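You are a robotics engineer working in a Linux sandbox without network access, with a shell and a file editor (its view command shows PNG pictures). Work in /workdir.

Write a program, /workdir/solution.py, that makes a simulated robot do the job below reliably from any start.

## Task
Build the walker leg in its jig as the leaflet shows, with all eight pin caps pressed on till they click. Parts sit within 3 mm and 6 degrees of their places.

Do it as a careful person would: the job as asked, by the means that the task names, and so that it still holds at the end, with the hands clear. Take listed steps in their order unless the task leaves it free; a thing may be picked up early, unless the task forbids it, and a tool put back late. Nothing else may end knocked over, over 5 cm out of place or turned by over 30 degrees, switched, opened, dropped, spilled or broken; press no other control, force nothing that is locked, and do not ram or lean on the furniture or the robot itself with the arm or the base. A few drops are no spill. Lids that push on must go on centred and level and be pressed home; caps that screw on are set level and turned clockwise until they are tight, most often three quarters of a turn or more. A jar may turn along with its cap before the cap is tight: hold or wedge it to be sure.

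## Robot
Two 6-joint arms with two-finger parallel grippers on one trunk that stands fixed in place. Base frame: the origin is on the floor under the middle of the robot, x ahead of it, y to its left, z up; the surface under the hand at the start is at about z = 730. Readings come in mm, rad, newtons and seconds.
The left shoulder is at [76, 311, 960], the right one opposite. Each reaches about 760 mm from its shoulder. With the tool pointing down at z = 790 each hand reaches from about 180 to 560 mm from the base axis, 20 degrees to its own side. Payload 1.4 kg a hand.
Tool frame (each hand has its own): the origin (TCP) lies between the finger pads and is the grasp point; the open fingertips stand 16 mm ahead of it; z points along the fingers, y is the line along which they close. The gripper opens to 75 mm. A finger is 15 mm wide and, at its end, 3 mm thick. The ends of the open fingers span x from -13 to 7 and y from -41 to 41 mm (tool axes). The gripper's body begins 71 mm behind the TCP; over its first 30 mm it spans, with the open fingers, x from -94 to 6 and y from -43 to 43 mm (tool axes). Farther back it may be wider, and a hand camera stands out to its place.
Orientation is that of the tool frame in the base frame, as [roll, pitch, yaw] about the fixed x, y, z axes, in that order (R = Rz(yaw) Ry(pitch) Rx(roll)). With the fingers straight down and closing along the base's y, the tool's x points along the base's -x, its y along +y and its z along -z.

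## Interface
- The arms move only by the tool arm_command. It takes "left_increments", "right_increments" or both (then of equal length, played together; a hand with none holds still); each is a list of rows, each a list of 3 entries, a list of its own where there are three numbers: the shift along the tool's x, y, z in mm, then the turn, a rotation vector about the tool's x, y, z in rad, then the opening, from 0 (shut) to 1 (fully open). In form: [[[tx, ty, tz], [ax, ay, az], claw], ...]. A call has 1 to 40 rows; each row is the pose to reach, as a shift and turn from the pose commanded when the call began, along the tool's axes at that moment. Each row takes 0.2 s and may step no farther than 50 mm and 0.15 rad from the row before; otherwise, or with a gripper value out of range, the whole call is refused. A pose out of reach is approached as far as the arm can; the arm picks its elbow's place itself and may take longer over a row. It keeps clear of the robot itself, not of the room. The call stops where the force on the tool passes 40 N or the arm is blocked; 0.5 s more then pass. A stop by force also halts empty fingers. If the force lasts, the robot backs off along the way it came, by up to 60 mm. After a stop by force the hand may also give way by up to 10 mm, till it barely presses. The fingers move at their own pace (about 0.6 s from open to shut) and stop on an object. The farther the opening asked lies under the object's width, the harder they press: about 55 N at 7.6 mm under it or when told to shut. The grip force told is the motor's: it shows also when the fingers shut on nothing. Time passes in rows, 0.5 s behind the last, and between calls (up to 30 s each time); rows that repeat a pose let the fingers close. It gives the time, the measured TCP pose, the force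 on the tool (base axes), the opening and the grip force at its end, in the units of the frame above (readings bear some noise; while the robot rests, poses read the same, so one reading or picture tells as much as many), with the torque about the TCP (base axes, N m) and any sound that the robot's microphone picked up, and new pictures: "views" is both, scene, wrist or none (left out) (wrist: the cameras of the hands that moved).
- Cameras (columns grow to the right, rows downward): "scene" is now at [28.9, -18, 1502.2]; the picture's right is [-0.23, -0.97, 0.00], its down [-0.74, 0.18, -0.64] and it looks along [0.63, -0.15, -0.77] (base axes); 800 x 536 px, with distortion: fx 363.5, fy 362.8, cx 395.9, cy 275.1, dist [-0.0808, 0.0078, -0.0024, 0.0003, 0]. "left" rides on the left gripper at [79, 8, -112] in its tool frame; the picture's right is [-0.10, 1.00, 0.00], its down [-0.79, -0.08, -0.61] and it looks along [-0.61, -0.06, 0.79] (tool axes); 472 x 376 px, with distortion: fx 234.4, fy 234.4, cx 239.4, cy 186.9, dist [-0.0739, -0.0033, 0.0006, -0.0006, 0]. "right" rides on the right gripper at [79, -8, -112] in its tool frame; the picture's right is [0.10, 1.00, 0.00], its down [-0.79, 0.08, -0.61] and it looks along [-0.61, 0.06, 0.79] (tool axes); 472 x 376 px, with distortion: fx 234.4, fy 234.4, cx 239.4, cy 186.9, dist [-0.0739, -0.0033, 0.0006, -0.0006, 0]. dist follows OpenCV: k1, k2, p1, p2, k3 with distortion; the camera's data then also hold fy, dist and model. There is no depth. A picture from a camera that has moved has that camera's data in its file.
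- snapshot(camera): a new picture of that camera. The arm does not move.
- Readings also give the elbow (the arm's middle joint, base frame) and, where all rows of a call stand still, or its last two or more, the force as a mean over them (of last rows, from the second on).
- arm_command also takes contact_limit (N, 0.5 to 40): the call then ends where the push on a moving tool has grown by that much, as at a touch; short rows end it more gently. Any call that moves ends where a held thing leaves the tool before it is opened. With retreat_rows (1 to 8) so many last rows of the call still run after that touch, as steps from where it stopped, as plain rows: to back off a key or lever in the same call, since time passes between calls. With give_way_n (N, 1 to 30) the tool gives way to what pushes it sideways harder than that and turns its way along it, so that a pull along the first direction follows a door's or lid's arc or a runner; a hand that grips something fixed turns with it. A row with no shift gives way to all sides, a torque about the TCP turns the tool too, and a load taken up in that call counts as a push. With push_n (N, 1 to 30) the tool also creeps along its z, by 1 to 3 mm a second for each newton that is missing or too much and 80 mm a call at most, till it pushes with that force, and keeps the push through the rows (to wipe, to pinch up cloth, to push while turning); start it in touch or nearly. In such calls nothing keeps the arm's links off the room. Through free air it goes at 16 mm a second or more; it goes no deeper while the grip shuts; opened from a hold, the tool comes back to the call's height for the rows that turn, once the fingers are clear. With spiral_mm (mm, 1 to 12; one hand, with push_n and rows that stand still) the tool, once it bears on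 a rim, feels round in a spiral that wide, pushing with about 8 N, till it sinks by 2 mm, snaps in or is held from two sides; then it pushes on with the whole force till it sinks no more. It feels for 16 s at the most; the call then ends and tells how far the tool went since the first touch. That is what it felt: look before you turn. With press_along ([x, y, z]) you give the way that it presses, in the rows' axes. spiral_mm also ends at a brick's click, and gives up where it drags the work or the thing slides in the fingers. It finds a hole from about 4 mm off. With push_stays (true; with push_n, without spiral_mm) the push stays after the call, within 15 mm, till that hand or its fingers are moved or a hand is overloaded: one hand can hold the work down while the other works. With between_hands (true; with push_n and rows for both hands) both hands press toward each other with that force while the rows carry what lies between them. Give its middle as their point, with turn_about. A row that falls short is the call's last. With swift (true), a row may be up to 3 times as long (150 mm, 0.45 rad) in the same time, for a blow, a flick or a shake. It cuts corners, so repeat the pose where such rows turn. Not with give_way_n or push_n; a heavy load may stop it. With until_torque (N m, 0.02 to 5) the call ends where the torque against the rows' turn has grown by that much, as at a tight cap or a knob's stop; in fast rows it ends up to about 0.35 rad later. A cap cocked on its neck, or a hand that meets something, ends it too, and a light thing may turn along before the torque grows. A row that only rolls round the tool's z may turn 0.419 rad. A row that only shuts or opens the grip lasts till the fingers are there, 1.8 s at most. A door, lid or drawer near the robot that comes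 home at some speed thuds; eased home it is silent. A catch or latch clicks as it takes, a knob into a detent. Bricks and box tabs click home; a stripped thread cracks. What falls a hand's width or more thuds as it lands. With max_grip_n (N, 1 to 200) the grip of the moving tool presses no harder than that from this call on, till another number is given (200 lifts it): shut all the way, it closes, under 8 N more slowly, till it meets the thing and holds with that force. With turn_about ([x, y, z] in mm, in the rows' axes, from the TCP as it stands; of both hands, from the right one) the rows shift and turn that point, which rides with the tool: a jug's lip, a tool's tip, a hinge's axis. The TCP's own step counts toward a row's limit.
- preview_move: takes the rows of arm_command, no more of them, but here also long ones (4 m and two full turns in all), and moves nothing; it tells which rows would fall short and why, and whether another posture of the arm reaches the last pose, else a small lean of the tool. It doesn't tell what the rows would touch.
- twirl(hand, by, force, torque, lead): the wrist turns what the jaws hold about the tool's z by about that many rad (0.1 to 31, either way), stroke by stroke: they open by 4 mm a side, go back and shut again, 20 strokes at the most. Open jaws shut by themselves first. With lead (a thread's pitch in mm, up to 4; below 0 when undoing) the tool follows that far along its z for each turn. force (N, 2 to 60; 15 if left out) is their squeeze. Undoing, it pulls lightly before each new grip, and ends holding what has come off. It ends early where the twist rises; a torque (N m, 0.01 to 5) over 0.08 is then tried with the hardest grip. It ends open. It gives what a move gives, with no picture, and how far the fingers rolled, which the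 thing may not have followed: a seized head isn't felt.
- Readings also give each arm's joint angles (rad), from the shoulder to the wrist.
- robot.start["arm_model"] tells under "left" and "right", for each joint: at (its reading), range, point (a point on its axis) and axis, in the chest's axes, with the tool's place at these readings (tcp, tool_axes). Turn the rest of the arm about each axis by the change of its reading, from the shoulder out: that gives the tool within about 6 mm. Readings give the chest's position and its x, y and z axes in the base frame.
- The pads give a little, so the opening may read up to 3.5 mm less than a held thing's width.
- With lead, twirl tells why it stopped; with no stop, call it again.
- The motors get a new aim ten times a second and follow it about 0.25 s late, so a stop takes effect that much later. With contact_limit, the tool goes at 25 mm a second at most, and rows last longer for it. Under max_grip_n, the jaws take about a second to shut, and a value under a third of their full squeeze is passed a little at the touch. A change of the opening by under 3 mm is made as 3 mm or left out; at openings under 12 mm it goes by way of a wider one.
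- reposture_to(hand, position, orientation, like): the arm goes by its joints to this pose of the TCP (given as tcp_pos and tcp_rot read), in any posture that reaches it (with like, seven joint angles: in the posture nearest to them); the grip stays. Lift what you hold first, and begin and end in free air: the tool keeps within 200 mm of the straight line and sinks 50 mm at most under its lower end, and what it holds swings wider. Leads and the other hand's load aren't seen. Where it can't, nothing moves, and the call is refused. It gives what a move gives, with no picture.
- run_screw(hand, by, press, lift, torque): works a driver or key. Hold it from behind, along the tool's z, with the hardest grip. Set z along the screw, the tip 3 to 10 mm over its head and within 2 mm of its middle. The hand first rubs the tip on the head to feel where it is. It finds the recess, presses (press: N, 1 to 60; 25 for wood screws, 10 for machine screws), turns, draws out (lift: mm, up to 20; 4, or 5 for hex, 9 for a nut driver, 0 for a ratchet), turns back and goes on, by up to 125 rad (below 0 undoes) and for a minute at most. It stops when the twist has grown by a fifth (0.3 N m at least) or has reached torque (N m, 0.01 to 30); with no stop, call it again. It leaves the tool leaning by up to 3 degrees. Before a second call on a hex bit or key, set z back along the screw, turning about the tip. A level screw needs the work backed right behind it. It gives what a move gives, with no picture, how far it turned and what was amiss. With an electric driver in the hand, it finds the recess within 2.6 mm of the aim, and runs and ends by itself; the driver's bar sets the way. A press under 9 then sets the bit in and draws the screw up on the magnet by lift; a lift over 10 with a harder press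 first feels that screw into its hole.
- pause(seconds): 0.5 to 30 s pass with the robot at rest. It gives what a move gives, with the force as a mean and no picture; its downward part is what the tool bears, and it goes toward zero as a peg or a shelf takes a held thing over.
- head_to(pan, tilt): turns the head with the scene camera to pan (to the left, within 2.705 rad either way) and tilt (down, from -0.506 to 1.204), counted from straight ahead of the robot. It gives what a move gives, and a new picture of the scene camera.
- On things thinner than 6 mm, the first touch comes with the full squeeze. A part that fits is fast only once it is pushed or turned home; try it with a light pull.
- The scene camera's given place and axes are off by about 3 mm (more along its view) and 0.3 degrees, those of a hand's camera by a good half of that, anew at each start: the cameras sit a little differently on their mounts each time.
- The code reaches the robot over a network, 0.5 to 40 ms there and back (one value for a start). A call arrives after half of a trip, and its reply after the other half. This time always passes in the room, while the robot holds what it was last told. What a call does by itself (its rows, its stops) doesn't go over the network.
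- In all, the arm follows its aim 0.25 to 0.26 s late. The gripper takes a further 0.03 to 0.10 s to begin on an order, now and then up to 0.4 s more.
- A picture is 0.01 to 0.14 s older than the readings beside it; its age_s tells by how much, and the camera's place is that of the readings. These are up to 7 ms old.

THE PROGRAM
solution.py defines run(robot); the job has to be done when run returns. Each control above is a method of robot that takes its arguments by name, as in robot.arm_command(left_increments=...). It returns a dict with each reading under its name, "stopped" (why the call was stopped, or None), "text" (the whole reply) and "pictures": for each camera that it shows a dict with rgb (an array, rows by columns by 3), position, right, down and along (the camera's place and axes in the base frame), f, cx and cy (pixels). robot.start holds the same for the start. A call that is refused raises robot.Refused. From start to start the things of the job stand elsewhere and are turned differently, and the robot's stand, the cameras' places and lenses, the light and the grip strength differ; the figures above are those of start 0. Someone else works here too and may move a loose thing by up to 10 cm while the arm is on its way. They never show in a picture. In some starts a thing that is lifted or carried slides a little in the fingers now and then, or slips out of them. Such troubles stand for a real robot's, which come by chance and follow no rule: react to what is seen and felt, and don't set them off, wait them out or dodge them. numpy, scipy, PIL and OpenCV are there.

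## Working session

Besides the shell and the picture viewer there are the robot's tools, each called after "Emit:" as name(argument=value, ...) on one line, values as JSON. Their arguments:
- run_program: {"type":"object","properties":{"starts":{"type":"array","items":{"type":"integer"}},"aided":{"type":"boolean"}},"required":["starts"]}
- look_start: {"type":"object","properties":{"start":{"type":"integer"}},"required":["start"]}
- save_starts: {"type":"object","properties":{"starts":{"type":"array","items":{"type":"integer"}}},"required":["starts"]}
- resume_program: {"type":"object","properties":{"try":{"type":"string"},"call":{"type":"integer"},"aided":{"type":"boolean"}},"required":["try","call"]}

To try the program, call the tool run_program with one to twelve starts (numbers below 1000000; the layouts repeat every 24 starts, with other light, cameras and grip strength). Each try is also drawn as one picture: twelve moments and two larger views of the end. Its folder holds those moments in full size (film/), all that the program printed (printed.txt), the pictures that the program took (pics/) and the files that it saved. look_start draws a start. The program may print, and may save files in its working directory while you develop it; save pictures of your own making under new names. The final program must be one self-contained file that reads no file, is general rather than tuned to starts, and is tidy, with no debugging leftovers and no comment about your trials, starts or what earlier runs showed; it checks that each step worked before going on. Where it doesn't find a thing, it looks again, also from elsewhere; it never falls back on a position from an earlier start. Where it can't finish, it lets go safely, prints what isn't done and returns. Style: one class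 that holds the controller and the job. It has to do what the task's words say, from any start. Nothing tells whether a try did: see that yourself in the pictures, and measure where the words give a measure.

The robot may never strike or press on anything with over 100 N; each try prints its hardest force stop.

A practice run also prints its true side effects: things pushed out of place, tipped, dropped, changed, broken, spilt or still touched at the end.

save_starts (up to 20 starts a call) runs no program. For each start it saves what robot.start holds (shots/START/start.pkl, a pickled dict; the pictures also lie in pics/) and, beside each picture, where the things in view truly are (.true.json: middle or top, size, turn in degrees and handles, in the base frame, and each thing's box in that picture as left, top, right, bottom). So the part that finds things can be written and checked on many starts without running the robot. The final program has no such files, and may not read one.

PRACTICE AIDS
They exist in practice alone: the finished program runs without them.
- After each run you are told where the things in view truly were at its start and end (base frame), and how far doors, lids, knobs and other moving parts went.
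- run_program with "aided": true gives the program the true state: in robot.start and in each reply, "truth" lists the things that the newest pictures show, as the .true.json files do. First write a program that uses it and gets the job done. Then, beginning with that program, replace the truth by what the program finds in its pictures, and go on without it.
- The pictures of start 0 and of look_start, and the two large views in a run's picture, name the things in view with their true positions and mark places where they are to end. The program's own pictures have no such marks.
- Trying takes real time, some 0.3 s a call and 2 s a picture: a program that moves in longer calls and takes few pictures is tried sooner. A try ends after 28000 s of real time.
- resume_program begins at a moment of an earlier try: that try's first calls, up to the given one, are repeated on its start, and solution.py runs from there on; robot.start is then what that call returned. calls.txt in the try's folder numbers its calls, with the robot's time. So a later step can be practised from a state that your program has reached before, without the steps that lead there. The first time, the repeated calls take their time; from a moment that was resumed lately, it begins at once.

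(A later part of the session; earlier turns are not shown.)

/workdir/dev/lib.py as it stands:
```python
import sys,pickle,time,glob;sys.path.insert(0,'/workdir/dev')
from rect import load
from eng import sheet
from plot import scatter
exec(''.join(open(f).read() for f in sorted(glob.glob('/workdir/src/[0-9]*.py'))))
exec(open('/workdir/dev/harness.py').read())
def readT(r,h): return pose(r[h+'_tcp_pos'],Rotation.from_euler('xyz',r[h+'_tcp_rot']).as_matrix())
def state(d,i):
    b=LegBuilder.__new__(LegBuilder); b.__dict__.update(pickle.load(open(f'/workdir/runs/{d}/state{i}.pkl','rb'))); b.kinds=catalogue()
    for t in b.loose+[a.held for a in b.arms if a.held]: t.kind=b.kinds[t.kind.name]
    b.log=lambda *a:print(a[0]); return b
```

```bash
cd /workdir; cat src/70_seeing.py src/80_planning.py
```

```text
    # ------------------------------------------------------------ seeing the jig

    def look(self, arm):
        reply = self.robot.snapshot(camera=arm.name)
        self.heard += str(reply.get('heard') or '')
        view = make_view(reply['pictures'][arm.name])
        view.T = self.camera(arm)
        mask_hand(view, self.tool(arm), arm.width, 2 if arm.held else 4)
        return view

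    @property
    def built(self):
        """The jig and the parts in it, each a (shape, pose in the jig's frame)."""
        return [(SHAPES['jig'], np.eye(4))] + [(SHAPES[seat.name], seat.place) for seat in self.seats if seat.place is not None]

    def standing(self):
        return [(body, self.jig @ T) for body, T in self.built]

    def screens(self, thing):
        """What may hide a loose part."""
        return self.standing() + [(SHAPES['board'], self.board)] * int(thing.T[2, 3] < BOARD - 2.5)

    def survey(self):
        """Parks the arms and finds the board, the jig and leads to the loose parts with the head camera."""
        for arm in self.arms:
            self.park(arm)
        for pan, tilt in ((0.0, 1.05), (0.25, 0.95), (-0.25, 1.15)):
            view = make_view(self.robot.head_to(pan=pan, tilt=tilt)['pictures']['scene'])
            board = find_board(view)
            jig = None if board is None else find_jig(view, board, self.built)
            if jig is not None:
                break
        else:
            raise Setback('the jig was not found')
        if self.jig is None:
            self.jig, self.board, self.rough_board = jig, board, board
        elif norm(gap(self.jig, jig) * [1, 1, 1, 150, 150, 150]) > 8:
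            self.log('JIG MOVED', gap(self.jig, jig))
            self.jig, self.jig_doubt = jig, np.array([25, 25, 4e-4])
        self.note_bare(view)
        self.leads = find_leads(view, window(board, board[:2, 3], BOARD_SIZE / 2 + 130), board, self.standing(), self.wanted())
        self.leads = [lead for lead in self.leads if not self.explained(lead, self.loose)]
        self.log('survey ' + ' '.join('%s%s%.2f' % (lead.name, lead.xy.round(), lead.score) for lead in self.leads if lead.score > 0.3))

    def learn(self, arm, miss, noise):
        """Corrects the arm's errors and the jig's pose by a measurement, miss(errors, jig), unless it is too unlikely."""
        def jig(state):
            return nudged(self.jig, np.r_[state[30:32], 0, 0, 0, state[32]])

        state = before = np.r_[arm.error, 0, 0, 0]
        doubt = np.diag(np.r_[np.zeros(30), self.jig_doubt])
        doubt[:30, :30] = arm.doubt
        for _ in range(3):
            r, *others = (miss(s[:30], jig(s)) for s in (state, *(state + 1e-5 * np.eye(33))))
            J = (np.array(others) - r).T / 1e-5
            S = J @ doubt @ J.T + noise
            gain = doubt @ J.T @ np.linalg.inv(S)
            r = r + J @ (before - state)
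            state = before - gain @ r
        self.chi = r @ np.linalg.solve(S, r)  # DEBUG
        if r @ np.linalg.solve(S, r) > 16 + 4 * len(r):
            return False
        doubt -= gain @ S @ gain.T
        arm.error, arm.doubt, self.jig, self.jig_doubt = state[:30], doubt[:30, :30], jig(state), np.diag(doubt)[30:]
        return True

    def sight_jig(self, arm, view, search=False):
        """Finds the jig in a hand camera's picture; learns the arm's errors from it, and how the jig has shifted."""
        others = [(arm.held.kind.body, self.carried(arm))] if arm.held else []
        if search:
            starts = [slide(view, self.built, self.jig @ pose(R=about(2, a)), 40)[0] for a in np.radians([-6, -3, 0, 3, 6])]
            found = max((fit(view, self.built, T, belief(15, 0.1), (9, 9) + COARSE, others) for T in starts + [self.jig]), key=lambda f: f.score)
        else:
            found = fit(view, self.built, self.jig, belief(3, 0.015), (5, 4) + FINE, others)
        view.matched = found.score if found.count >= 40 else 1.0
        view.jig = 'jig %.2f n%d' % (found.score, found.count)  # DEBUG
        if found.score < 0.3 or found.count < 40:
            return False
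        seen = inv(view.T) @ found.T
        learnt = self.learn(arm, lambda error, jig: gap(jig, self.camera(arm, error) @ seen), 1.5 * np.linalg.inv(found.info))
        view.jig += ' chi%.0f' % self.chi  # DEBUG
        view.T = self.camera(arm)
        return learnt

    def regain_jig(self, arm):
        """Looks for the jig where it may have been pushed to: from above it, and then with the head."""
        for _ in range(2):
            self.jig_doubt = self.jig_doubt + [100, 100, 2e-3]
            T, cost = self.vantages(arm, apply(self.jig, [(0, 0, 15)])[0], 280)
            self.travel(arm, T[cost.argmin()])
            view = self.look(arm)
            if self.sight_jig(arm, view, search=True):
                self.log('regained ' + view.jig)
                return
            self.survey()
        raise Setback('the jig is lost')

    def vantages(self, arm, target, far):
        """Tool poses from which the hand's camera has a point in clear view from so far or farther, and a cost for each."""
        *turns, extra = grid(np.arange(24) * np.pi / 12, np.linspace(-0.4, 0.8, 7), (-0.4, -0.2, 0, 0.2, 0.4), (0, 45, 100)).T
        R = tool_turn(*turns)
        T = pose(target - R @ arm.mount[:3, 3] - (far + extra)[:, None] * (R @ SIGHT), R)
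        cost = posture_cost(arm.side, arm.error, T, 0, 0.3) + ((np.arccos(-R[:, 2] @ SIGHT) - 0.45) / 0.35) ** 2
        cost += np.maximum(40 - trunk_gap(T), 0) / 10 + extra / 25 + 5 * trunk_hides((T @ arm.mount)[:, :3, 3], target)
        return T, np.where(np.min(hand_room(self.relief(floor=BOARD + 20), T, OPEN), 0) > 22, cost, np.inf)

    def use(self, arm):
        """Makes an arm the one that works: the other goes out of the way, and its own errors are learnt."""
        if self.busy not in (None, arm):
            self.park(self.busy)
        self.busy = arm
        if not arm.calibrated:
            self.calibrate(arm)

    def calibrate(self, arm):
        """Looks at the jig from far, then in postures that differ as much as may be."""
        centre, arm.claw, sightings = apply(self.jig, [(0, 0, 15)])[0], 1.0, 0
        T, cost = self.vantages(arm, centre, 310)
        poses = [T[cost.argmin()]]
        T, cost = self.vantages(arm, centre, 235)
        T = T[cost < cost.min() + 2.2]
        q = joints_for(arm.side, T, arm.error, TYPICAL_LOAD) * [1, 1, 1, 1, 1.3, 0.45]
        chosen = [norm(q - q.mean(0)).argmin()]
        for _ in range(6):
            chosen.append(norm(q[:, None] - q[chosen]).min(1).argmax())
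        for T in poses + [T[i] for i in chosen[:1] + sorted(chosen[1:], key=lambda i: q[i, 5])]:
            self.travel(arm, T)
            view = self.look(arm)
            sightings += self.sight_jig(arm, view, search=True)
            self.note_bare(view)
            self.log('cal %s %d %s' % (arm.name, sightings, view.jig))
        arm.calibrated = sightings > 3
        if not arm.calibrated:
            arm.error, arm.doubt = ERROR_MEAN.copy(), np.diag(ERROR_SPREAD ** 2)
            self.survey()
            raise Setback('the jig was not seen')

    def check_grip(self, arm, view, first=False):
        """Finds how the part sits in the fingers, and whether it has slid since the first look."""
        held, axes = arm.held, self.tool(arm)[:3, :3]
        body, T, cap = [(held.kind.body, np.eye(4))], view.T @ held.anchor, held.kind.name == 'cap' and held.firm
        prior = belief((1, 2, 1), (0.01, 0.02, 0.02), axes) if first or not cap else belief((0.3, 0.3, 0.6), 0.01, T[:3, :3])
        found = fit(view, body, T, prior, (5, 4) * first + FINE, self.standing(), self.carried(arm))
        if found.score < 0.85 * held.score:
            turns, spread = (np.outer((-0.15, 0.15), Y), (0.02, 0.2, 0.02)) if held.firm else (0.3 * np.vstack([np.eye(3), -np.eye(3)]), 0.2)
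            prior = belief((0.4, 0.4, 4), 0.01, T[:3, :3]) if cap else belief((5, 2, 4), spread, axes)
            pad = self.tool(arm) @ pose(PAD)
            starts = [shifted(T, d * Z) for d in (0, -4, 3)]
            if not cap:
                starts += [pad @ pose(R=rot(turn)) @ inv(pad) @ T for turn in turns] + [shifted(T, d * axes[:, 0]) for d in (-5, 5)]
            slid = max((fit(view, body, T, prior, COARSE[2 * cap:], self.standing(), start) for start in starts), key=lambda f: f.score)
            self.log('  slid? %.2f -> %.2f' % (found.score, slid.score), gap(self.grip(arm), inv(self.tool(arm)) @ slid.T))
            if slid.score > found.score + 0.1:
                found, first = slid, True
        held.seen = inv(view.T) @ found.T
        if first:
            held.anchor, held.score = held.seen, max(found.score, 0.65)
        return found.score

    # ------------------------------------------------------------ finding parts

    def wanted(self):
        return [name for name in self.kinds if self.open_seats(name)]

    def note_bare(self, view):
        tint, shown, _ = from_above(view, CELLS, BOARD)
        self.bare[shown] = cv2.blur(np.float32(greenness(tint)), (3, 3))[shown] > 0.4

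    def expect(self, kind, T):
        """Notes a loose part that is known to have been left in a pose."""
        self.loose.append(Record(kind=kind, name=kind.name, T=T, xy=apply(T, [kind.centre])[0, :2], merit=0.9, fresh=False, looks=0, evidence=0.15))

    def explained(self, lead, things):
        return any(thing.name == lead.name and norm(thing.xy - lead.xy) < 10 + 0.3 * thing.kind.radius for thing in things)

    def look_at(self, xy, far, unlike=()):
        """A picture of a place on the table from close by, unlike earlier views; None if no hand gets there."""
        options = []
        for arm in self.arms:
            T, cost = self.vantages(arm, np.r_[xy, BOARD + 5], far)
            cost += 0.4 * np.abs(joints_for(arm.side, T, arm.error, TYPICAL_LOAD) - arm.q).max(1) * (arm is self.busy)
            cost += 1.5 * (arm is not self.busy) - arm.side * np.clip(xy[1] / 60, -2, 2)
            for view in unlike:
                cost += 4 * np.exp(-norm(T[:, :3, :3] @ SIGHT - unit(np.r_[xy, BOARD] - view.T[:3, 3])) ** 2 / 0.25)
            options.append((cost.min(), arm, T[cost.argmin()]))
        cost, arm, T = min(options, key=lambda option: option[0])
        if cost == np.inf:
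            return None
        self.use(arm)
        arm.claw = 1.0
        self.travel(arm, T)
        view = self.look(arm)
        self.sight_jig(arm, view)
        return view

    def inspect(self, target, unlike, thorough):
        """Looks closely at a thing or a lead and takes stock there."""
        self.leads = [lead for lead in self.leads if lead is not target]
        view = self.look_at(target.xy, 205, unlike)
        if view is None:
            self.loose = [thing for thing in self.loose if thing is not target]
        else:
            self.take_stock(view, target, thorough)
        return view

    def examine(self, cap):
        """Settles from several sides how a cap lies that may have fallen over, for one view can deceive."""
        kind, views, fits = cap.kind, [], []
        level = apply(cap.T, kind.body.hull)[:, 2].min()
        for _ in range(3):
            view = self.look_at(cap.xy, 175, views)
            if view is None:
                return
            guesses = [Record(kind=kind, name='cap', T=shifted(resting(kind.body, R), (*cap.xy, level))) for R in CAP_ATTITUDES]
            views.append(view)
            fits.append([refind(view, guess, 4, self.screens(guess), 0.7) for guess in guesses])
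            self.log('', None, view, None, 'cap')
        merits = np.array([[found.merit for found in row] for row in fits])
        k = (merits.mean(0) + 0.03 * (np.arange(len(CAP_ATTITUDES)) == 0)).argmax()
        cap.T = fits[merits[:, k].argmax()][k].T
        self.log('examine %d up %s lying %s holes %s' % (k, merits[:, 0].round(2), merits[:, 1 + merits.mean(0)[1:].argmax()].round(2), np.round([reversed_cap(view, row[k].T) for view, row in zip(views, fits)], 2)))
        if sum(reversed_cap(view, row[k].T) * row[k].merit for view, row in zip(views, fits)) > 0:
            cap.T = cap.T @ pose(12 * Z, about(0, np.pi))
        if cap.T[2, 2] < 0.9:
            self.upset.add('cap')

    def take_stock(self, view, target, thorough):
        """Makes out the parts about a target, if thorough also on the jig, and forgets what the picture does not bear out."""
        standing = self.standing()
        found = fit(view, [(SHAPES['board'], np.eye(4))], self.rough_board, belief((5, 5, 1), (0.002, 0.002, 0.008)), COARSE, standing)
        self.board = levelled(found.T, BOARD) if found.score > 0.3 else self.rough_board
        platforms = [(self.board, BOARD_SIZE, BOARD, TABLE), (self.jig, JIG_SIZE, BOARD + JIG_TOP, BOARD)]
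        self.note_bare(view)

        def in_view(item):
            ring = np.c_[circle(*item.xy, 0.7 * self.kinds[item.name].radius + 6, 8), np.full(8, BOARD + 7)]
            return norm(item.xy - target.xy) < 110 and at(view.free, project(view, ring)).all()

        finds = [refind(view, thing, 4, self.screens(thing)) for thing in self.loose if in_view(thing) or thing is target]
        finds = [thing for thing in finds if thing.merit > CREDIBLE[thing.name] + 0.1]
        leads = find_leads(view, window(self.board, target.xy, 190), self.board, standing[thorough:], self.wanted())
        leads = [lead for lead in leads if lead.score > 0.25 and norm(lead.xy - target.xy) < 110 and not self.explained(lead, finds)]
        if not any(lead.name == target.name and norm(lead.xy - target.xy) < 8 for lead in leads):
            leads.append(target)
        for lead in leads:
            kind = self.kinds[lead.name]
            usual = lead.name in ('hip', 'knee', 'foot') and lead.name not in self.upset
            finds += identify(view, kind, lead.xy, kind.rests[:1] if usual else kind.rests, platforms, standing)[:1]
        self.log('stock %s %s %s: ' % (target.name, target.xy.round(), view.jig) + ' '.join('%s%s%.2f/%d' % (t.name, t.xy.round(), t.merit, np.degrees(np.arccos(min(t.T[2, 2], 1)))) for t in finds if t.merit > 0.3))
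        for thing in finds:
            thing.fresh = norm(thing.xy - target.xy) < 50
            thing.looks = thing.fresh + max((old.looks for old in self.loose if old.name == thing.name and norm(old.xy - thing.xy) < 25), default=0)
            thing.evidence = thing.merit - CREDIBLE[thing.name] + max((old.evidence for old in self.loose if alike(old, thing)), default=0)
        finds = [thing for thing in finds if thing.merit > CREDIBLE[thing.name]]
        finds += [thing for thing in self.loose if not in_view(thing) and thing is not target]
        self.loose = []
        for thing in sorted(finds, key=lambda thing: {'cap': 0.45, 'sole': 0.2}.get(thing.name, 0) - thing.merit):
            if not any(overlap(thing, other) for other in self.loose):
                self.loose.append(thing)
        self.leads = [lead for lead in self.leads if not self.explained(lead, self.loose) and not (in_view(lead) and norm(lead.xy - target.xy) < 60)]
        self.log('', None, view, None, 'stock')

    def failures_at(self, xy):
        return sum(norm(T[:2, 3] - xy) < 40 for T in self.shunned)

    def promise(self, item):
        """How likely a thing or a lead is to yield the wanted part with little trouble."""
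        if hasattr(item, 'merit'):
            worth = item.merit + 0.15 * item.fresh - 0.12 * item.looks * (item.evidence < CONVINCING)
        else:
            worth = 0.65 * min(item.score, 1)
        return worth - 0.1 * min(self.failures_at(item.xy), 4) + (0.08 * np.tanh(self.busy.side * item.xy[1] / 80) if self.busy else 0)

    def find(self, name):
        """A loose part of a kind, just seen from close by. Looks at what is known, then with the head, then all over the board."""
        for thing in self.loose:
            thing.fresh = False
        for stage, least in (('known', 0.2), ('head', 0.0), ('sweep', -np.inf)):
            if stage == 'head':
                self.survey()
                self.upset.add(name)
            if stage == 'sweep':
                places = apply(self.board, grid(np.linspace(-360, 360, 7), (-150, 0, 150), [0]))
                places = np.vstack([apply(self.jig, grid((-100, 0, 100), [0], [0])), places])
                self.leads += [Record(name=name, xy=p[:2], score=0.2) for p in places]
            view = None
            for _ in range(70):
                best = max((item for item in self.loose + self.leads if item.name == name), key=self.promise, default=None)
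                fresh = getattr(best, 'fresh', False)
                if fresh and (best.evidence >= CONVINCING or best.looks > 5):
                    return best
                if best is None or self.promise(best) < least:
                    break
                view = self.inspect(best, [view] if fresh and view else [], stage == 'sweep')
        raise Missing('no %s was found' % name)

    # ------------------------------------------------------------ planning

    def open_seats(self, name):
        return [seat for seat in self.seats if seat.name == name and seat.place is None]

    def relief(self, without=None, floor=0.0):
        """The heights of all that stands on the table. What is beside and behind the board, as the leaflet, is taken to be tall."""
        def box(x, y):
            return grid(x, y)[[0, 2, 3, 1]]

        if self.board is None:
            return relief_of([(box((150, 950), (-750, 750)), BOARD + 50)])
        sure = [thing for thing in self.loose if thing.merit > CREDIBLE[thing.name] + 0.1 or thing is without]
        bodies = [(SHAPES['board'], self.board), *self.standing(), *[(thing.kind.body, thing.T) for thing in sure if thing is not without]]
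        patches = [patch for body, T in bodies for patch in patches_of(body, T)]
        parts = np.vstack([apply(thing.T, thing.kind.body.hull) for thing in sure] + [self.board[:3, 3]])
        back = max(patches[0][0][:, 0].max() + 45, parts[:, 0].max() + 18)
        for side in (1, -1):
            edge = max((side * patches[0][0][:, 1]).max() + 70, (side * parts[:, 1]).max() + 35)
            patches.append((box((150, 950), (side * edge, side * 750)), TABLE + 40))
        patches += [(box((back + rise / 5, 950), (-750, 750)), TABLE + rise + 20) for rise in range(0, 240, 20)]
        return relief_of(patches + [(box((150, 950), (-750, 750)), floor)] * (floor > 0))

    def grasp_costs(self, arm, relief, places, grasps, widths, rise, care=1.0, slack=0.0, press=0.0):
        """For each grasp, its least cost over the places that the part may have, and the number of that place."""
        costs = np.full((len(places), len(grasps)), np.inf)
        for batch in batches(np.argwhere(places[:, 2, :3] @ grasps[:, :3, 2].T < -0.5), 5000):
            T = places[batch[:, 0]] @ grasps[batch[:, 1]]
            cost = posture_cost(arm.side, arm.error, T, rise, care)
            keep = np.isfinite(cost) & (apply(T, [(1, 0, 16)])[:, 0, 2] + slack > TABLE)
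            (i, j), T, cost = batch[keep].T, T[keep], cost[keep]
            for bad in self.shunned:
                cost += 2.5 * np.exp(((T[:, :3, :3] * bad[:3, :3]).sum((1, 2)) - 3) / 0.3 - (norm(T[:, :3, 3] - bad[:3, 3]) / 25) ** 2)
            cost += 3 * trunk_hides((T @ arm.mount)[:, :3, 3] + 13 * Z, T[:, :3, 3])
            costs[i, j] = cost + room_cost(relief, T, widths[j], slack, press)
        return costs.min(0), costs.argmin(0)

    def homes(self, kind):
        """All the poses in the jig's frame that a part of a kind may still be given, and the seat of each."""
        pairs = [(seat.T @ S, seat) for seat in self.open_seats(kind.name) for S in kind.symmetries]
        return np.array([T for T, _ in pairs]), [seat for _, seat in pairs]

    def goal_costs(self, arm, relief, kind, grasps, widths):
        places = shifted(self.jig @ self.homes(kind)[0], SOLE_PROUD * Z * (kind.name == 'sole'))
        return self.grasp_costs(arm, relief, places, grasps, widths, 45, 1.5, 3.0 if arm.held else 0.0)

    def spots(self, relief, kind):
        """Poses on the board, in several turns, round which there is room for a part."""
        p = grid(np.arange(260, 620, 20), np.arange(-340, 341, 20), [BOARD])
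        free = self.bare & (np.abs(at(relief.sharp, relief_pixels(CELLS)) - BOARD) < 0.5)
        room = CELL * at(cv2.distanceTransform(np.uint8(free), cv2.DIST_L2, 3), (p[:, 1::-1] - CELLS[0, 0, ::-1]) / CELL)
        p = p[room > min(kind.radius + (30 if kind.name == 'cap' else 10), room.max() - 6)]
        return pose(p[::len(p) // 30 + 1, None], about(2, np.arange(24) * np.pi / 12)).reshape(-1, 4, 4)

    def route(self, kind, holds, relief, direct=True):
        """Chooses among the holds (arm, grasps, widths, costs) and says where the part goes next, or gives None.

        The plan holds the arm, the number of the grasp, and either a seat and the part's pose in the jig's frame
        or no seat and the pose in which the part is laid down to be gripped anew.
        """
        best, detour = Record(cost=np.inf), REGRASP_COST * (1 + self.regrasps)
        homes, seats = self.homes(kind)
        for arm, grasps, widths, costs in holds if direct else ():
            cost, k = self.goal_costs(arm, relief, kind, grasps, widths)
            i = (cost + costs).argmin()
            if cost[i] + costs[i] < best.cost:
                best = Record(cost=cost[i] + costs[i], arm=arm, index=i, place=homes[k[i]], seat=seats[k[i]])
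        if best.cost < detour + min(hold[3].min() for hold in holds):
            return best
        spots = self.spots(relief, kind)
        finals = [(arm, kind.costs + self.goal_costs(arm, relief, kind, kind.grasps, kind.widths)[0]) for arm in self.arms]

        def at_spots(arm, attitude, grasps, widths, costs, slack=0.0):
            """The cheapest grasp at each spot, and its cost."""
            costs = costs + room_cost(FLAT, attitude @ grasps, widths, slack)
            few = cheapest_of_each_turn(grasps, costs)
            if not len(few):
                return np.zeros(len(spots), int), np.full(len(spots), np.inf)
            cost = posture_cost(arm.side, arm.error, spots[:, None] @ (attitude @ grasps[few]), 45) + costs[few]
            return few[cost.argmin(1)], cost.min(1)

        onward = {}
        for release, rest, penalty in kind.lays:
            key = rest.tobytes()
            if key not in onward:
                ahead = np.min([at_spots(arm, rest @ S, kind.grasps, kind.widths, costs)[1]
                                for arm, costs in finals for S in kind.symmetries[:1 if kind.name == 'cap' else None]], 0)
                onward[key] = np.minimum(ahead, 30 + 10 * (rest[2, 2] < 0.5) + norm(spots[:, :2, 3] - [380, 0]) / 50)
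            for arm, grasps, widths, costs in holds:
                raised, slack = shifted(release, 1.5 * Z), 3.0 if arm.held else 0.0
                index, cost = at_spots(arm, raised, grasps, widths, costs, slack)
                cost += onward[key] + penalty + detour
                for j in np.argsort(cost)[:40]:
                    if cost[j] >= best.cost:
                        break
                    if np.isfinite(room_cost(relief, spots[j] @ raised @ grasps[index[j]], widths[index[j]], slack)):
                        best = Record(cost=cost[j], arm=arm, index=index[j], place=spots[j] @ raised, rest=spots[j] @ rest, seat=None)
        return best if best.cost < np.inf else None

    def plan_pick(self, thing):
        """The route for a loose part, with the tool's pose on it and the width between the fingers."""
        kind, relief, best = thing.kind, self.relief(thing), None
        for makeshift in (False, True):
            if best and best.cost < 22:
                break
            grasps, widths, costs = makeshifts(kind) if makeshift else (kind.grasps, kind.widths, kind.costs)
            places, holds, tools = thing.T @ kind.symmetries, [], {}
            for arm in self.arms:
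                cost, place = self.grasp_costs(arm, relief, places, grasps, widths, 40, press=3.0 * makeshift)
                k = np.flatnonzero(np.isfinite(cost))
                if len(k):
                    holds.append((arm, grasps[k], widths[k], cost[k] + costs[k] + 4 * makeshift + 0.7 * (arm is not self.busy)))
                    tools[arm.name] = places[place[k]] @ grasps[k], widths[k]
            plan = self.route(kind, holds, relief, not makeshift) if holds else None
            if plan and not (best and best.cost < plan.cost):
                best, plan.makeshift = plan, makeshift
                plan.tool, plan.width = (a[plan.index] for a in tools[plan.arm.name])
                plan.opening = plan.width + (TIGHT_PLAY if cramped(relief, plan.tool, plan.width + AMPLE_PLAY) else AMPLE_PLAY)
        return best

    def plan_touch(self, arms, stations):
        """The cost, the arm and the tool's pose about the point of touch with which the shut fingertips best reach all (point, relief)."""
        R = tool_turn(*grid(np.arange(24) * np.pi / 12, (-0.15, 0, 0.2, 0.4, 0.6, 0.75), (-0.5, -0.2, 0, 0.2, 0.5)).T)
        tips = np.outer(1.25 - 5.75 * np.clip(5 * R[:, 2, 0], -1, 1), X) + 16 * Z
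        hands, shut = pose(R=R) @ pose(-tips), np.full(len(R), 4 - TIGHT_PLAY)
        costs = np.array([sum(self.grasp_costs(arm, relief, pose(point)[None], hands, shut, 40, 2.0)[0] for point, relief in stations)
                          for arm in arms])
        i, j = np.unravel_index(costs.argmin(), costs.shape)
        return Record(cost=costs[i, j], arm=arms[i], hand=hands[j])

    def shifts(self, thing, relief):
        """Shifts over free ground after which a part could be taken, the best first."""
        kind, options = thing.kind, []
        grasps, widths, costs = (a[::7] for a in makeshifts(kind))
        points = apply(thing.T, kind.body.points[::3])
        ceiling = TABLE if points[:, 2].min() < TABLE + 4 and np.abs(thing.T[2, :3]).max() > 0.99 else BOARD
        rest = max((rest[:3, :3] for rest in kind.rests + [kind.rests[0] @ S for S in kind.symmetries]), key=lambda R: R[2] @ thing.T[2, :3])
        level = rot(np.cross(thing.T[:3, :3] @ rest[2], Z)) @ thing.T[:3, :3]
        for shift in grid((-70, -35, -14, 0, 14, 24), (-110, -50, -14, 0, 14, 50, 110), [0]):
            T = shifted(resting(kind.body, level), (*(thing.xy + shift[:2]), 0))
            outline = apply(T, kind.body.hull)[:, :2]
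            on_board = beyond(self.board, BOARD_SIZE, T[:2, 3]).max() < -8
            beside = beyond(self.board, BOARD_SIZE, outline).max(1).min() > 3 and outline[:, 0].min() > self.board[0, 3] - BOARD_SIZE[1] / 2
            swept = points + np.linspace(0.5, 1, 8)[:, None, None] * shift
            if norm(shift) and (on_board or beside) and at(relief.sharp, relief_pixels(swept)).max() < ceiling + 1:
                places = shifted(T, (BOARD if on_board else TABLE) * Z) @ kind.symmetries
                cost = min((self.grasp_costs(arm, relief, places, grasps, widths, 40, press=3.0)[0] + costs).min() for arm in self.arms)
                options.append((cost + abs(norm(shift) - 45) / 30, shift))
        return [shift for cost, shift in sorted(options, key=lambda option: option[0]) if cost < np.inf]

    def plan_shove(self, thing):
        """A touch with the points from which and to which the fingertips push a part, so that it can be taken; or None."""
        before, after = self.relief(), self.relief(thing)
        centre, points = apply(thing.T, [thing.kind.centre])[0], apply(thing.T, thing.kind.body.points)
        for shift in self.shifts(thing, after):
            way = unit(shift)
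            band = points[np.abs((points - centre) @ np.cross(Z, way)) < 6]
            rear = centre + way * ((band - centre) @ way).min()
            rear[2] = max(band[(band - rear) @ way < 6, 2].min(), at(after.near, relief_pixels(rear + shift))) + 3
            for start in (rear - 10 * way, rear - 18 * way):
                touch = self.plan_touch(self.arms, [(start, before), (rear + shift, after)])
                if touch.cost < np.inf:
                    touch.start, touch.end, touch.shift = start, rear + shift, shift
                    return touch
```

```bash
cd /workdir; sed -n '160,198p;286,312p' runs/027_start42/dbg.txt | cut -c1-170; ls runs/027_start42; echo; sed -n '100,140p' runs/027_start11/dbg.txt | cut -c1-170
```

```text
316 DONE shin 
318   judge hip 0.83 0.83 n109 jig 0.74 n1212 chi3 like 0.59 [0.1 0.7 -0.2|-0.67 0.30 -0.14]
318   judge knee 0.81 0.82 n120 jig 0.74 n1212 chi3 like 0.48 [0.1 0.2 -0.3|-0.13 -0.59 -0.36]
318   judge foot 0.86 0.85 n75 jig 0.74 n1212 chi3 like 0.68 [-0.2 -0.1 0.2|-0.51 0.48 0.24]
318   judge sole 0.79 0.72 0.65 n25 jig 0.74 n1212 chi3 like 0.71 [-0.2 0.3 -0.7|-0.44 -0.50 0.60]
318   judge thigh 0.71 0.66 0.59 n153 jig 0.74 n1212 chi3 like 0.89 [-0.1 0.2 -0.3|-0.17 -0.62 -0.46]
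318   judge thigh 0.77 0.78 0.39 n118 jig 0.74 n1212 chi3 like 0.89 [-0.1 0.3 -0.3|0.33 -0.09 -0.33]
318   judge shin 0.90 0.90 0.80 n181 jig 0.74 n1212 chi3 like 0.90 [-0.2 -0.3 0.3|-0.16 1.06 0.09]
318   judge shin 0.83 0.83 0.76 n181 jig 0.74 n1212 chi3 like 0.89 [0.5 0.0 0.1|-1.00 -2.73 0.05]
320 stock cap [ 623. -283.] jig 0.00 n0: cap[ 623. -281.]0.74/0 cap[ 623. -281.]0.74/0 
320 SHOVE cap [ 623. -281.] by [-35 -14   0] right 
323   refind 0.73 [-0.7 -1.5 0.0|0.06 -0.19 -0.26]
325   refind 0.74 [0.9 -0.2 0.2|0.10 -0.16 0.01]
327   shoved [1.7 -1.3 -3.5|0.26 0.04 -0.31]
328 SETBACK test shove 
330 stock cap [ 588. -297.] jig 0.60 n271 chi3: cap[ 510. -304.]0.80/0 cap[ 579. -299.]0.74/0 cap[ 579. -299.]0.73/0 
337 examine 0 up [0.76 0.73 0.7 ] lying [0.36 0.44 0.72] holes [-0.15 -0.18 -0.23] 
337 PICK cap [ 579. -299.] right cost 0.6 lean 15 w 14 seat 
340   refind 0.73 [-0.4 0.1 -0.1|-0.02 -0.18 0.01]
342   refind 0.71 [0.3 0.2 -0.1|-0.05 -0.11 0.01]
343   at 18 [-0.1 1.4 0.3|-0.65 -0.24 -0.09]
346   grip 0.62 w 12.8 [-1.0 0.2 -0.8|0.00 0.01 -0.01]
347 FAULT cap at [444.   0. 805.] u 0.87 
348 SETBACK the held thing left the tool 
349 width 0.0 of 14.0 
354 stock cap [ 510. -304.] jig 0.69 n86 chi8: cap[ 510. -303.]0.76/0 cap[ 416. -364.]0.66/0 cap[ 491. -232.]0.75/0 cap[ 510. -303.]0.75/0 
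360 examine 0 up [0.73 0.79 0.82] lying [0.45 0.63 0.43] holes [-0.22 -0.18 -0.19] 
360 PICK cap [ 510. -303.] right cost 0.0 lean 0 w 14 seat 
364   refind 0.74 [-0.2 -1.0 0.2|0.08 -0.09 -0.26]
366   refind 0.78 [0.2 0.2 0.2|0.09 -0.12 -0.14]
367   at 18 [-0.2 -0.4 -0.0|-0.02 0.16 -0.22]
370   grip 0.75 w 12.8 [0.1 -0.0 0.2|0.00 0.05 0.00]
370 SEAT [-19.  -2.] cost 0.0 lean 0 
374   hover 13 jig 0.66 n661 chi10 grip 0.70 [0.1 1.0 12.2|-1.22 -0.67 0.18]
376   slid? 0.51 -> 0.52 [0.0 0.0 0.2|0.01 0.02 0.00]
376   hover 5 jig 0.65 n596 chi6 grip 0.51 [-0.4 1.0 5.3|-0.26 -0.39 0.09]
378   slid? 0.64 -> 0.64 [-0.1 0.0 0.1|-0.01 0.07 0.00]
378   pushed way 0 jig 0.70 n550 chi1 grip 0.64 [0.9 0.3 0.8|0.75 0.39 0.04]
379   press 22 heard snap [0.2 -0.7 -0.9|0.75 0.74 0.23]
561 DONE cap 
563 stock cap [444.  -0.] jig 0.65 n1351 chi21:  
565 stock cap [ 259. -213.] jig 0.75 n399 chi7: cap[ 278. -220.]0.39/0 
567 stock cap [ 278. -220.] jig 0.55 n35:  
569 stock cap [633. -45.] jig 0.73 n267 chi2:  
571 survey cap[ 259. -213.]0.46 
573 stock cap [ 259. -213.] jig 0.74 n516 chi8:  
575 stock cap [ 315. -361.] jig 0.82 n84 chi1:  
577 stock cap [ 635. -401.] jig 0.00 n0:  
579 stock cap [ 485. -401.] jig 0.00 n0:  
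581 stock cap [ 335. -401.] jig 0.00 n0:  
583 stock cap [ 635. -281.] jig 0.00 n0:  
585 stock cap [ 485. -281.] jig 0.46 n55 chi1:  
587 stock cap [ 335. -281.] jig 0.51 n82 chi1:  
589 stock cap [ 635. -161.] jig 0.73 n141 chi5:  
591 stock cap [ 485. -161.] jig 0.67 n652 chi6: cap[ 436. -126.]0.36/89 cap[ 401. -165.]0.34/0 cap[ 485. -185.]0.34/90 
593 stock cap [ 335. -161.] jig 0.62 n796 chi5: cap[ 401. -167.]0.30/0 
595 stock cap [446. -45.] jig 0.67 n1372 chi1: cap[ 441. -125.]0.40/0 
597 stock cap [ 441. -125.] jig 0.66 n1122 chi10: cap[ 439. -124.]0.31/0 cap[457. -73.]0.33/89 
599 stock cap [635. -41.] jig 0.70 n292 chi0:  
601 stock cap [335. -41.] jig 0.65 n1321 chi3: cap[413.  27.]0.32/89 
604 stock cap [446.  55.] jig 0.61 n1906 chi26: cap[446.   7.]0.31/90 cap[458. -10.]0.35/89 cap[436.  66.]0.71/0 
611 examine 0 up [0.51 0.75 0.61] lying [0.47 0.49 0.6 ] holes [-0.82 -0.68 -0.73] 
611 SETBACK there is no way to take the cap 
613 stock cap [436.  66.] jig 0.52 n717 chi8: cap[435.  66.]0.70/0 cap[434.  68.]0.68/0 
619 examine 0 up [0.75 0.48 0.61] lying [0.56 0.48 0.63] holes [-0.65 -0.73 -0.66] 
619 SETBACK there is no way to take the cap 
calls.txt
dbg.txt
film
film.png
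log.pkl
pics
printed.txt
solution.py

206   judge knee 0.90 0.84 n169 jig 0.64 n682 chi15 like 0.87 [0.3 -0.2 -0.7|-0.24 0.06 -0.07]
206   judge foot 0.89 0.89 n138 jig 0.64 n682 chi15 like 0.71 [0.1 -0.2 -0.2|0.23 -0.04 0.08]
206   judge sole 0.65 0.65 0.26 n96 jig 0.64 n682 chi15 like 0.39 [-0.2 0.3 -0.1|0.08 -0.72 0.63]
209   judge hip 0.77 0.76 n158 jig 0.49 n756 chi2 like 1.00 [0.0 -0.1 0.3|-0.78 -0.03 -0.13]
211 stock thigh [354. 300.] jig 0.00 n0: thigh[352. 300.]0.60/0 thigh[373. 185.]0.67/0 cap[350. 214.]0.40/0 cap[284. 241.]0.41/90 
211 SHOVE thigh [352. 300.] by [  0 -50   0] left 
214   refind 0.66 [1.5 0.2 0.3|-0.15 -0.03 -0.12]
216   refind 0.60 [-0.0 0.2 0.5|-0.22 -0.06 0.27]
218   shoved [0.8 -1.9 0.2|-0.25 -0.86 -0.44]
219 SETBACK test shove 
221 stock thigh [354. 251.] jig 0.54 n42 chi0: thigh[349. 246.]0.67/0 thigh[374. 185.]0.60/0 cap[351. 215.]0.39/0 
221 PICK thigh [349. 246.] left cost 0.8 lean 0 w 14 seat 
224   refind 0.66 [-0.1 -0.0 0.1|-0.11 0.19 -0.12]
226   refind 0.63 [0.1 -0.3 -0.2|0.16 0.27 -0.10]
227   at 18 [-0.6 -0.4 0.0|0.31 -0.25 -0.35]
230   slid? 0.51 -> 0.53 [0.3 0.0 -2.6|0.05 1.56 0.32]
230   grip 0.51 w 12.8 [-0.6 -0.4 -0.5|-0.01 0.07 0.44]
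231 FAULT thigh at [420.  42. 809.] u 0.87 
232 SETBACK the held thing left the tool 
233 width 0.0 of 14.0 
238 stock thigh [373. 185.] jig 0.59 n346 chi1: thigh[373. 184.]0.56/0 thigh[373. 184.]0.53/0 
238 PICK thigh [373. 184.] left cost 0.6 lean 8 w 14 seat 
241   refind 0.66 [1.1 2.0 -0.6|0.25 0.41 0.05]
243   refind 0.64 [0.0 1.1 0.5|0.45 0.23 0.02]
244   at 18 [0.5 -0.8 0.3|-0.16 -0.07 -0.36]
247   grip 0.60 w 12.8 [-0.3 0.4 -0.3|0.02 0.95 0.68]
247 SEAT [-54. -15.] cost 0.1 lean 9 
251   hover 13 jig 0.57 n441 chi4 grip 0.57 [-0.0 -0.8 12.9|0.65 -0.99 1.10]
253   slid? 0.54 -> 0.59 [-1.1 -0.1 1.9|0.08 -1.36 -0.16]
253   hover 5 jig 0.62 n409 chi4 grip 0.54 [0.7 0.1 6.9|0.38 -0.59 0.34]
255   pushed way 0 jig 0.60 n377 chi4 grip 0.63 [-0.5 1.2 2.6|0.32 0.62 0.44]
259   judge thigh 0.71 0.69 0.54 n121 jig 0.54 n565 chi8 like 0.88 [-0.4 0.3 0.9|0.91 0.93 0.26]
259 DONE thigh 
261 stock thigh [420.  41.] jig 0.58 n801 chi34: thigh[381.   4.]0.38/12 thigh[384.   5.]0.40/0 thigh[426.  24.]0.44/10 
263 stock thigh [426.  24.] jig 0.61 n623 chi7: thigh[428.  18.]0.54/10 thigh[390.   6.]0.46/0 thigh[425.  16.]0.65/90 
263 SETBACK there is no way to take the thigh 
265 stock thigh [425.  16.] jig 0.59 n939 chi4: thigh[410.   7.]0.41/10 thigh[382.   3.]0.48/13 thigh[425.  13.]0.76/0 
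265 SETBACK there is no way to take the thigh 
267 stock thigh [425.  13.] jig 0.57 n991 chi5: thigh[426.   8.]0.90/0 thigh[377.   3.]0.43/19 thigh[379.   3.]0.41/13 thigh[414.   7.]0.51/0 
267 SETBACK there is no way to take the thigh 
269 stock thigh [426.   8.] jig 0.57 n986 chi1: thigh[426.   8.]0.94/0 thigh[376.   3.]0.43/14 thigh[414.   7.]0.54/0 
```

```bash
cd /workdir; sed -n '33,150p' runs/027_start24/dbg.txt | cut -c1-150
```

```text
65 DONE knee 
67 stock foot [628. 152.] jig 0.00 n0: sole[529. 194.]0.56/0 foot[633. 150.]0.71/1 cap[629. 167.]0.37/89 cap[616. 131.]0.36/90 cap[589. 144.]0.30/0 
67 PICK foot [633. 150.] left cost 11.9 lean 46 w 40 LAY 
70   refind 0.75 [-0.3 0.9 0.3|0.66 0.91 0.73]
72   refind 0.73 [0.0 -0.1 0.3|0.21 0.29 -0.22]
73   at 18 [-1.5 0.6 -1.0|-0.12 0.26 0.13]
76   grip 0.72 w 38.6 [0.3 -0.1 -0.1|0.46 0.32 0.31]
77 SETBACK the arm did not get there 
79 LAY [ 380. -280.  744.] cost 9.1 
90 cal right 1 jig 0.60 n900 chi10 
92 cal right 2 jig 0.67 n776 chi2 
94 cal right 3 jig 0.70 n691 chi6 
96 cal right 4 jig 0.60 n674 chi3 
98 cal right 5 jig 0.64 n677 chi4 
99 SETBACK the arm did not get there 
102 cal right 1 jig 0.58 n748 chi1 
104 cal right 2 jig 0.66 n802 chi1 
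106 cal right 3 jig 0.60 n667 chi0 
108 cal right 4 jig 0.67 n665 chi5 
110 cal right 5 jig 0.62 n666 chi1 
113 cal right 6 jig 0.67 n604 chi4 
115 cal right 7 jig 0.59 n666 chi3 
117 cal right 8 jig 0.67 n581 chi7 
119 stock foot [ 384. -287.] jig 0.70 n193 chi1: foot[ 381. -291.]0.74/0 cap[ 365. -259.]0.31/89 foot[ 381. -291.]0.74/0 
119 PICK foot [ 381. -291.] right cost 0.7 lean 0 w 54 seat 
122   refind 0.82 [1.0 -0.7 -0.0|-0.13 -0.10 0.15]
124   refind 0.78 [-0.2 -0.4 -0.1|-0.02 0.00 -0.18]
125   at 18 [0.4 1.3 -0.6|-0.27 0.22 0.02]
128   grip 0.71 w 52.8 [-0.2 -0.2 -0.3|-0.10 -0.18 0.20]
128 SEAT [106.   2.] cost 0.0 lean 1 
132   hover 13 jig 0.59 n176 chi1 grip 0.64 [1.1 -0.9 14.3|-1.38 -0.15 -0.89]
134   hover 5 jig 0.59 n173 chi3 grip 0.63 [-0.6 -1.1 3.6|-0.28 0.37 -0.54]
136   pushed way 0 jig 0.59 n191 chi1 grip 0.61 [2.3 0.9 5.1|-0.12 -0.79 0.23]
137 SETBACK the foot did not go in 
138 SEAT [106.   2.] cost 2.5 lean 1 
142   hover 13 jig 0.59 n174 chi2 grip 0.64 [1.8 1.2 10.8|0.85 -0.02 -0.08]
144   hover 5 jig 0.58 n178 chi4 grip 0.61 [0.2 0.8 5.2|0.27 -0.00 0.00]
146   pushed way 1 jig 0.54 n206 chi1 grip 0.66 [0.2 0.5 0.9|0.24 -0.15 0.04]
150   judge foot 0.81 0.81 n157 jig 0.51 n327 chi7 like 0.91 [0.2 0.3 0.9|0.05 -0.21 -0.02]
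150 DONE foot 
152 stock sole [ 256. -234.] jig 0.71 n161 chi7: sole[ 288. -176.]0.40/1 
155 stock sole [529. 194.] jig 0.00 n0: sole[531. 195.]0.55/0 thigh[463. 200.]0.83/0 sole[531. 195.]0.55/0 
155 PICK sole [531. 195.] left cost 7.8 lean 38 w 20 seat 
158   refind 0.50 [-0.1 -0.9 -0.7|0.04 0.34 0.01]
160   refind 0.62 [-0.1 0.4 0.6|-0.04 0.21 0.07]
161   at 18 [-1.0 1.0 1.2|0.02 -0.02 0.14]
164   grip 0.69 w 17.5 [-0.8 1.4 -0.7|-0.13 0.24 0.75]
164 SEAT [126.   2.] cost 2.0 lean 38 
168   hover 13 jig 0.68 n312 chi8 grip 0.68 [-4.4 -0.7 11.4|1.18 -0.76 -1.31]
170   hover 5 jig 0.67 n302 chi4 grip 0.68 [-3.4 -2.6 6.3|0.08 -0.46 -0.83]
172   pushed way 1 jig 0.67 n267 chi5 grip 0.64 [0.1 -1.0 6.3|-0.13 0.35 0.32]
176   judge sole 0.70 0.35 0.21 n97 jig 0.65 n315 chi19 like 0.32 [0.5 -1.0 -0.5|-1.81 0.72 -1.22]
182   poked [-2.3 -0.6 -1.2|0.39 0.80 -0.38]
184   judge sole 0.34 0.34 0.24 n122 jig 0.49 n485 chi4 like 0.41 [0.4 0.8 0.5|0.60 -0.89 0.02]
187   judge sole 0.16 0.22 0.18 n169 jig 0.32 n530 chi0 like 0.85 [-1.8 -1.8 6.3|-1.30 0.95 0.63]
193   poked [0.7 -0.9 4.1|-1.05 0.06 -0.12]
196   judge sole 0.49 0.24 0.23 n60 jig 0.37 n583 chi4 like 0.63 [0.8 1.1 -5.0|-0.36 -0.52 0.41]
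196 SETBACK the sole does not sit right 
198 stock sole [ 439. -168.] jig 0.23 n537: cap[ 522. -124.]0.54/0 sole[ 460. -158.]0.51/0 
200 stock sole [ 460. -158.] jig 0.34 n605 chi2: cap[ 490. -232.]0.52/89 shin[ 568. -201.]0.81/0 cap[ 546. -236.]0.32/0 
202 stock sole [ 288. -176.] jig 0.54 n286 chi3: sole[ 291. -153.]0.33/90 
205 stock sole [284.  78.] jig 0.62 n453 chi5: cap[273.   4.]0.33/90 cap[343. 174.]0.45/0 sole[307.  57.]0.36/0 
207 stock sole [307.  57.] jig 0.65 n245 chi1: sole[238.   2.]0.63/90 sole[300.  95.]0.31/89 sole[314.  55.]0.36/0 
209 stock sole [238.   2.] jig 0.76 n149 chi3:  
211 survey cap[ 582. -325.]1.09 cap[ 572. -281.]1.09 cap[ 516. -123.]1.09 cap[ 496. -311.]1.09 cap[ 626. -215.]1.08 cap[518.  85.]1.07 cap[538.   5.]1
213 stock sole [ 256. -235.] jig 0.67 n263 chi3: sole[ 284. -272.]0.32/26 
215 stock sole [ 586. -309.] jig 0.00 n0: cap[ 587. -331.]0.57/0 cap[ 630. -219.]0.47/0 cap[ 576. -287.]0.53/0 cap[ 500. -315.]0.61/0 
217 stock sole [ 516. -145.] jig 0.29 n323: cap[ 491. -233.]0.48/89 cap[ 523. -125.]0.44/0 shin[ 568. -203.]0.79/0 cap[ 586. -162.]0.42/0 
219 stock sole [ 574. -211.] jig 0.27 n166: shin[ 569. -202.]0.66/0 cap[ 578. -286.]0.65/0 cap[ 632. -218.]0.44/90 cap[ 492. -233.]0.63/0 
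221 stock sole [ 623. -397.] jig 0.00 n0: cap[ 587. -331.]0.58/0 
223 stock sole [ 473. -396.] jig 0.00 n0: sole[ 456. -395.]0.30/89 
225 stock sole [ 323. -395.] jig 0.00 n0: sole[ 297. -409.]0.51/63 
227 stock sole [ 297. -409.] jig 0.59 n84 chi3: sole[ 286. -385.]0.31/25 sole[ 286. -368.]0.47/64 sole[ 290. -410.]0.32/0 
229 stock sole [ 286. -368.] jig 0.00 n0:  
231 stock sole [ 624. -277.] jig 0.00 n0: cap[ 587. -330.]0.62/0 cap[ 576. -287.]0.64/0 cap[ 630. -219.]0.56/0 shin[ 568. -203.]0.77/0 shin[ 559. -222
233 stock sole [ 474. -276.] jig 0.39 n79 chi3: cap[ 576. -286.]0.58/0 cap[ 490. -232.]0.56/0 cap[ 500. -314.]0.64/0 shin[ 567. -202.]0.64/0 
235 stock sole [ 324. -275.] jig 0.27 n103:  
237 stock sole [ 625. -157.] jig 0.41 n136 chi1: cap[ 630. -217.]0.50/0 shin[ 568. -202.]0.54/0 
239 stock sole [ 475. -156.] jig 0.29 n378: cap[ 491. -234.]0.59/0 cap[ 523. -125.]0.37/0 cap[ 413. -165.]0.37/89 shin[ 569. -203.]0.75/0 cap[ 585. -1
241 stock sole [ 325. -155.] jig 0.30 n461 chi4: cap[ 420. -176.]0.38/0 
243 stock sole [439. -40.] jig 0.47 n648 chi4: cap[ 521. -123.]0.54/90 cap[543.   4.]0.57/89 
245 stock sole [625. -37.] jig 0.48 n216 chi22: cap[544.   4.]0.48/0 
247 stock sole [325. -35.] jig 0.55 n663 chi2:  
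250 stock sole [440.  60.] jig 0.54 n889 chi12: cap[524.  85.]0.62/90 cap[455. 158.]0.34/0 sole[493.  81.]0.55/50 sole[492.  37.]0.56/50 cap[396.  56.
252 stock sole [492.  37.] jig 0.68 n512 chi5: cap[544.   3.]0.60/89 cap[525.  85.]0.58/0 
254 stock sole [327. 325.] jig 0.00 n0: thigh[376. 292.]0.70/0 cap[326. 288.]0.36/0 
256 stock sole [477. 324.] jig 0.00 n0: thigh[412. 300.]0.35/0 thigh[377. 292.]0.81/0 sole[465. 318.]0.40/0 
258 stock sole [465. 318.] jig 0.00 n0: thigh[377. 292.]0.74/0 
260 stock sole [627. 323.] jig 0.00 n0:  
262 stock sole [327. 205.] jig 0.66 n250 chi3: cap[343. 174.]0.48/0 shin[378. 203.]0.85/0 thigh[376. 291.]0.73/0 cap[341. 184.]0.33/0 cap[364. 207.]0.
264 stock sole [477. 204.] jig 0.72 n60 chi4: thigh[462. 199.]0.74/0 shin[392. 215.]0.38/0 cap[463. 235.]0.44/0 
266 stock sole [627. 203.] jig 0.00 n0: sole[702.  89.]0.38/45 
269 stock sole [702.  89.] jig 0.00 n0:  
271 stock sole [326.  85.] jig 0.70 n456 chi35: sole[390.  72.]0.46/87 sole[241. 117.]0.39/90 sole[302. 143.]0.30/89 cap[396.  57.]0.31/0 sole[302. 19
273 stock sole [300.  74.] jig 0.84 n133 chi2:  
275 stock sole [390.  72.] jig 0.72 n497 chi3: sole[435. 101.]0.44/90 sole[384.  64.]0.34/67 cap[394.  58.]0.47/90 sole[384.  64.]0.35/67 
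277 stock sole [435. 101.] jig 0.60 n429 chi4: cap[392.  65.]0.53/89 thigh[462. 199.]0.79/0 sole[383.  68.]0.39/8 cap[396.  74.]0.31/89 cap[459. 161.]
279 stock sole [241. 117.] jig 0.71 n66 chi1: sole[221. 106.]0.31/0 
281 stock sole [383.  68.] jig 0.59 n483 chi3: sole[385.  66.]0.32/95 cap[395.  72.]0.33/0 cap[396.  58.]0.44/0 sole[385.  81.]0.34/84 
283 stock sole [476.  84.] jig 0.72 n517 chi7: cap[525.  86.]0.57/0 cap[542.   7.]0.70/90 
285 stock sole [626.  83.] jig 0.68 n177 chi2: cap[545.   4.]0.65/0 cap[525.  86.]0.70/0 
285 SETBACK no sole was found 
286   judge sole 0.00 0.00 0.00 n0 jig 0.72 n175 chi9 like 0.00 [0.0 0.0 0.0|0.00 0.00 0.00]
292   poked [-3.9 0.2 0.7|0.61 0.66 -0.49]
294   judge sole 0.49 0.44 0.56 n155 jig 0.48 n491 chi5 like 1.00 [-0.1 0.1 10.1|-7.04 -0.52 5.20]
297   judge sole 0.14 0.17 0.13 n122 jig 0.29 n524 like 0.96 [0.5 -0.2 0.2|-0.01 -1.07 1.38]
303   poked [0.2 -0.3 4.6|-0.44 0.08 0.15]
306   judge sole 0.21 0.16 0.17 n107 jig 0.37 n583 chi2 like 0.63 [0.4 -0.6 0.3|0.06 1.37 4.36]
306 SETBACK the sole does not sit right 
308 stock sole [ 439. -170.] jig 0.24 n532: cap[ 522. -124.]0.61/0 sole[ 460. -167.]0.68/0 
308 PICK sole [ 460. -167.] right cost 2.9 lean 1 w 18 seat 
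311   refind 0.65 [1.0 2.0 -0.3|0.03 -0.05 -0.21]
313   refind 0.63 [0.3 -1.9 -0.6|0.01 -0.05 -0.21]
314   at 18 [2.8 1.9 3.6|-0.18 -0.20 -0.04]
315   at 18 [2.0 1.3 3.2|0.69 -0.93 -0.14]
316 width 0.0 of 18.0 
319 SETBACK the sole is not in the fingers as it should be 
321 stock sole [ 460. -166.] jig 0.49 n890 chi1: cap[ 491. -233.]0.51/0 
```

```bash
cd /workdir; cat dev/vw.py; python3 dev/vw.py 027_start24 172 176 184 187 196 200 sc=1 cols=3 o=0; sed -n '170,198p' runs/027_start24/calls.txt | cut -c1-200
```

```text
exec(open('/workdir/dev/lib.py').read())
def load_run(d):
    L,V=pickle.load(open(f'/workdir/runs/{d}/log.pkl','rb')); return L,V
def view_of(L,V,i):
    n,k,r=L[i]; c,p=list(r['pictures'].items())[0]; v=make_view(dict(p,rgb=cv2.imdecode(p['rgb'],1))); v.bodies=[]
    if i in V: v.T=V[i]['T']; v.free=np.unpackbits(V[i]['free'])[:v.free.size].reshape(v.free.shape)>0; v.bodies=[(SHAPES[k],T) for k,T in V[i]['bodies']]; v.names=[k for k,T in V[i]['bodies']]
    return v
if __name__=='__main__':
    a=sys.argv[1:]; opt={k:v for k,v in (x.split('=') for x in a if '=' in x)}; a=[x for x in a if '=' not in x]; ims=[]; sc=int(opt.get('sc',1)); cols=int(opt.get('cols',3))
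    for x in a:
        if not x.isdigit(): L,V=load_run(x); continue
        i=int(x)
        while not L[i][2].get('pictures'): i-=1
        v=view_of(L,V,i); im=overlay(v,v.bodies if opt.get('o','1')=='1' else [],sc=sc)
        if 'crop' in opt: x0,y0,x1,y1=[int(t)*sc for t in opt['crop'].split(',')]; im=im[y0:y1,x0:x1].copy()
        cv2.putText(im,str(i),(4,16),0,.55,(0,255,255),2); ims.append(im)
    h,w=max(i.shape[0] for i in ims),max(i.shape[1] for i in ims); ims=[np.pad(i,((0,h-i.shape[0]),(0,w-i.shape[1]),(0,0))) for i in ims]
    cols=min(cols,len(ims)); ims+=[ims[0]*0]*(-len(ims)%cols); cv2.imwrite('/tmp/m.png',np.vstack([np.hstack(ims[i:i+cols]) for i in range(0,len(ims),cols)]))
170 337.1 s snapshot
171 342.3 s arm_command
172 342.3 s snapshot
173 343.3 s arm_command
174 345.1 s arm_command
175 346.4 s arm_command
176 346.4 s snapshot
177 352.1 s arm_command
178 353.4 s arm_command
179 353.4 s snapshot
180 354.6 s arm_command
181 355.7 s arm_command
182 359.1 s arm_command
183 360.4 s arm_command
184 360.4 s snapshot
185 366.2 s arm_command
186 371.7 s arm_command
187 371.7 s snapshot
188 374.0 s arm_command
189 375.4 s arm_command
190 375.4 s snapshot
191 376.8 s arm_command
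192 377.9 s arm_command
193 381.2 s arm_command
194 382.5 s arm_command
195 386.1 s arm_command
196 386.2 s snapshot
197 388.5 s arm_command
198 388.5 s snapshot
```

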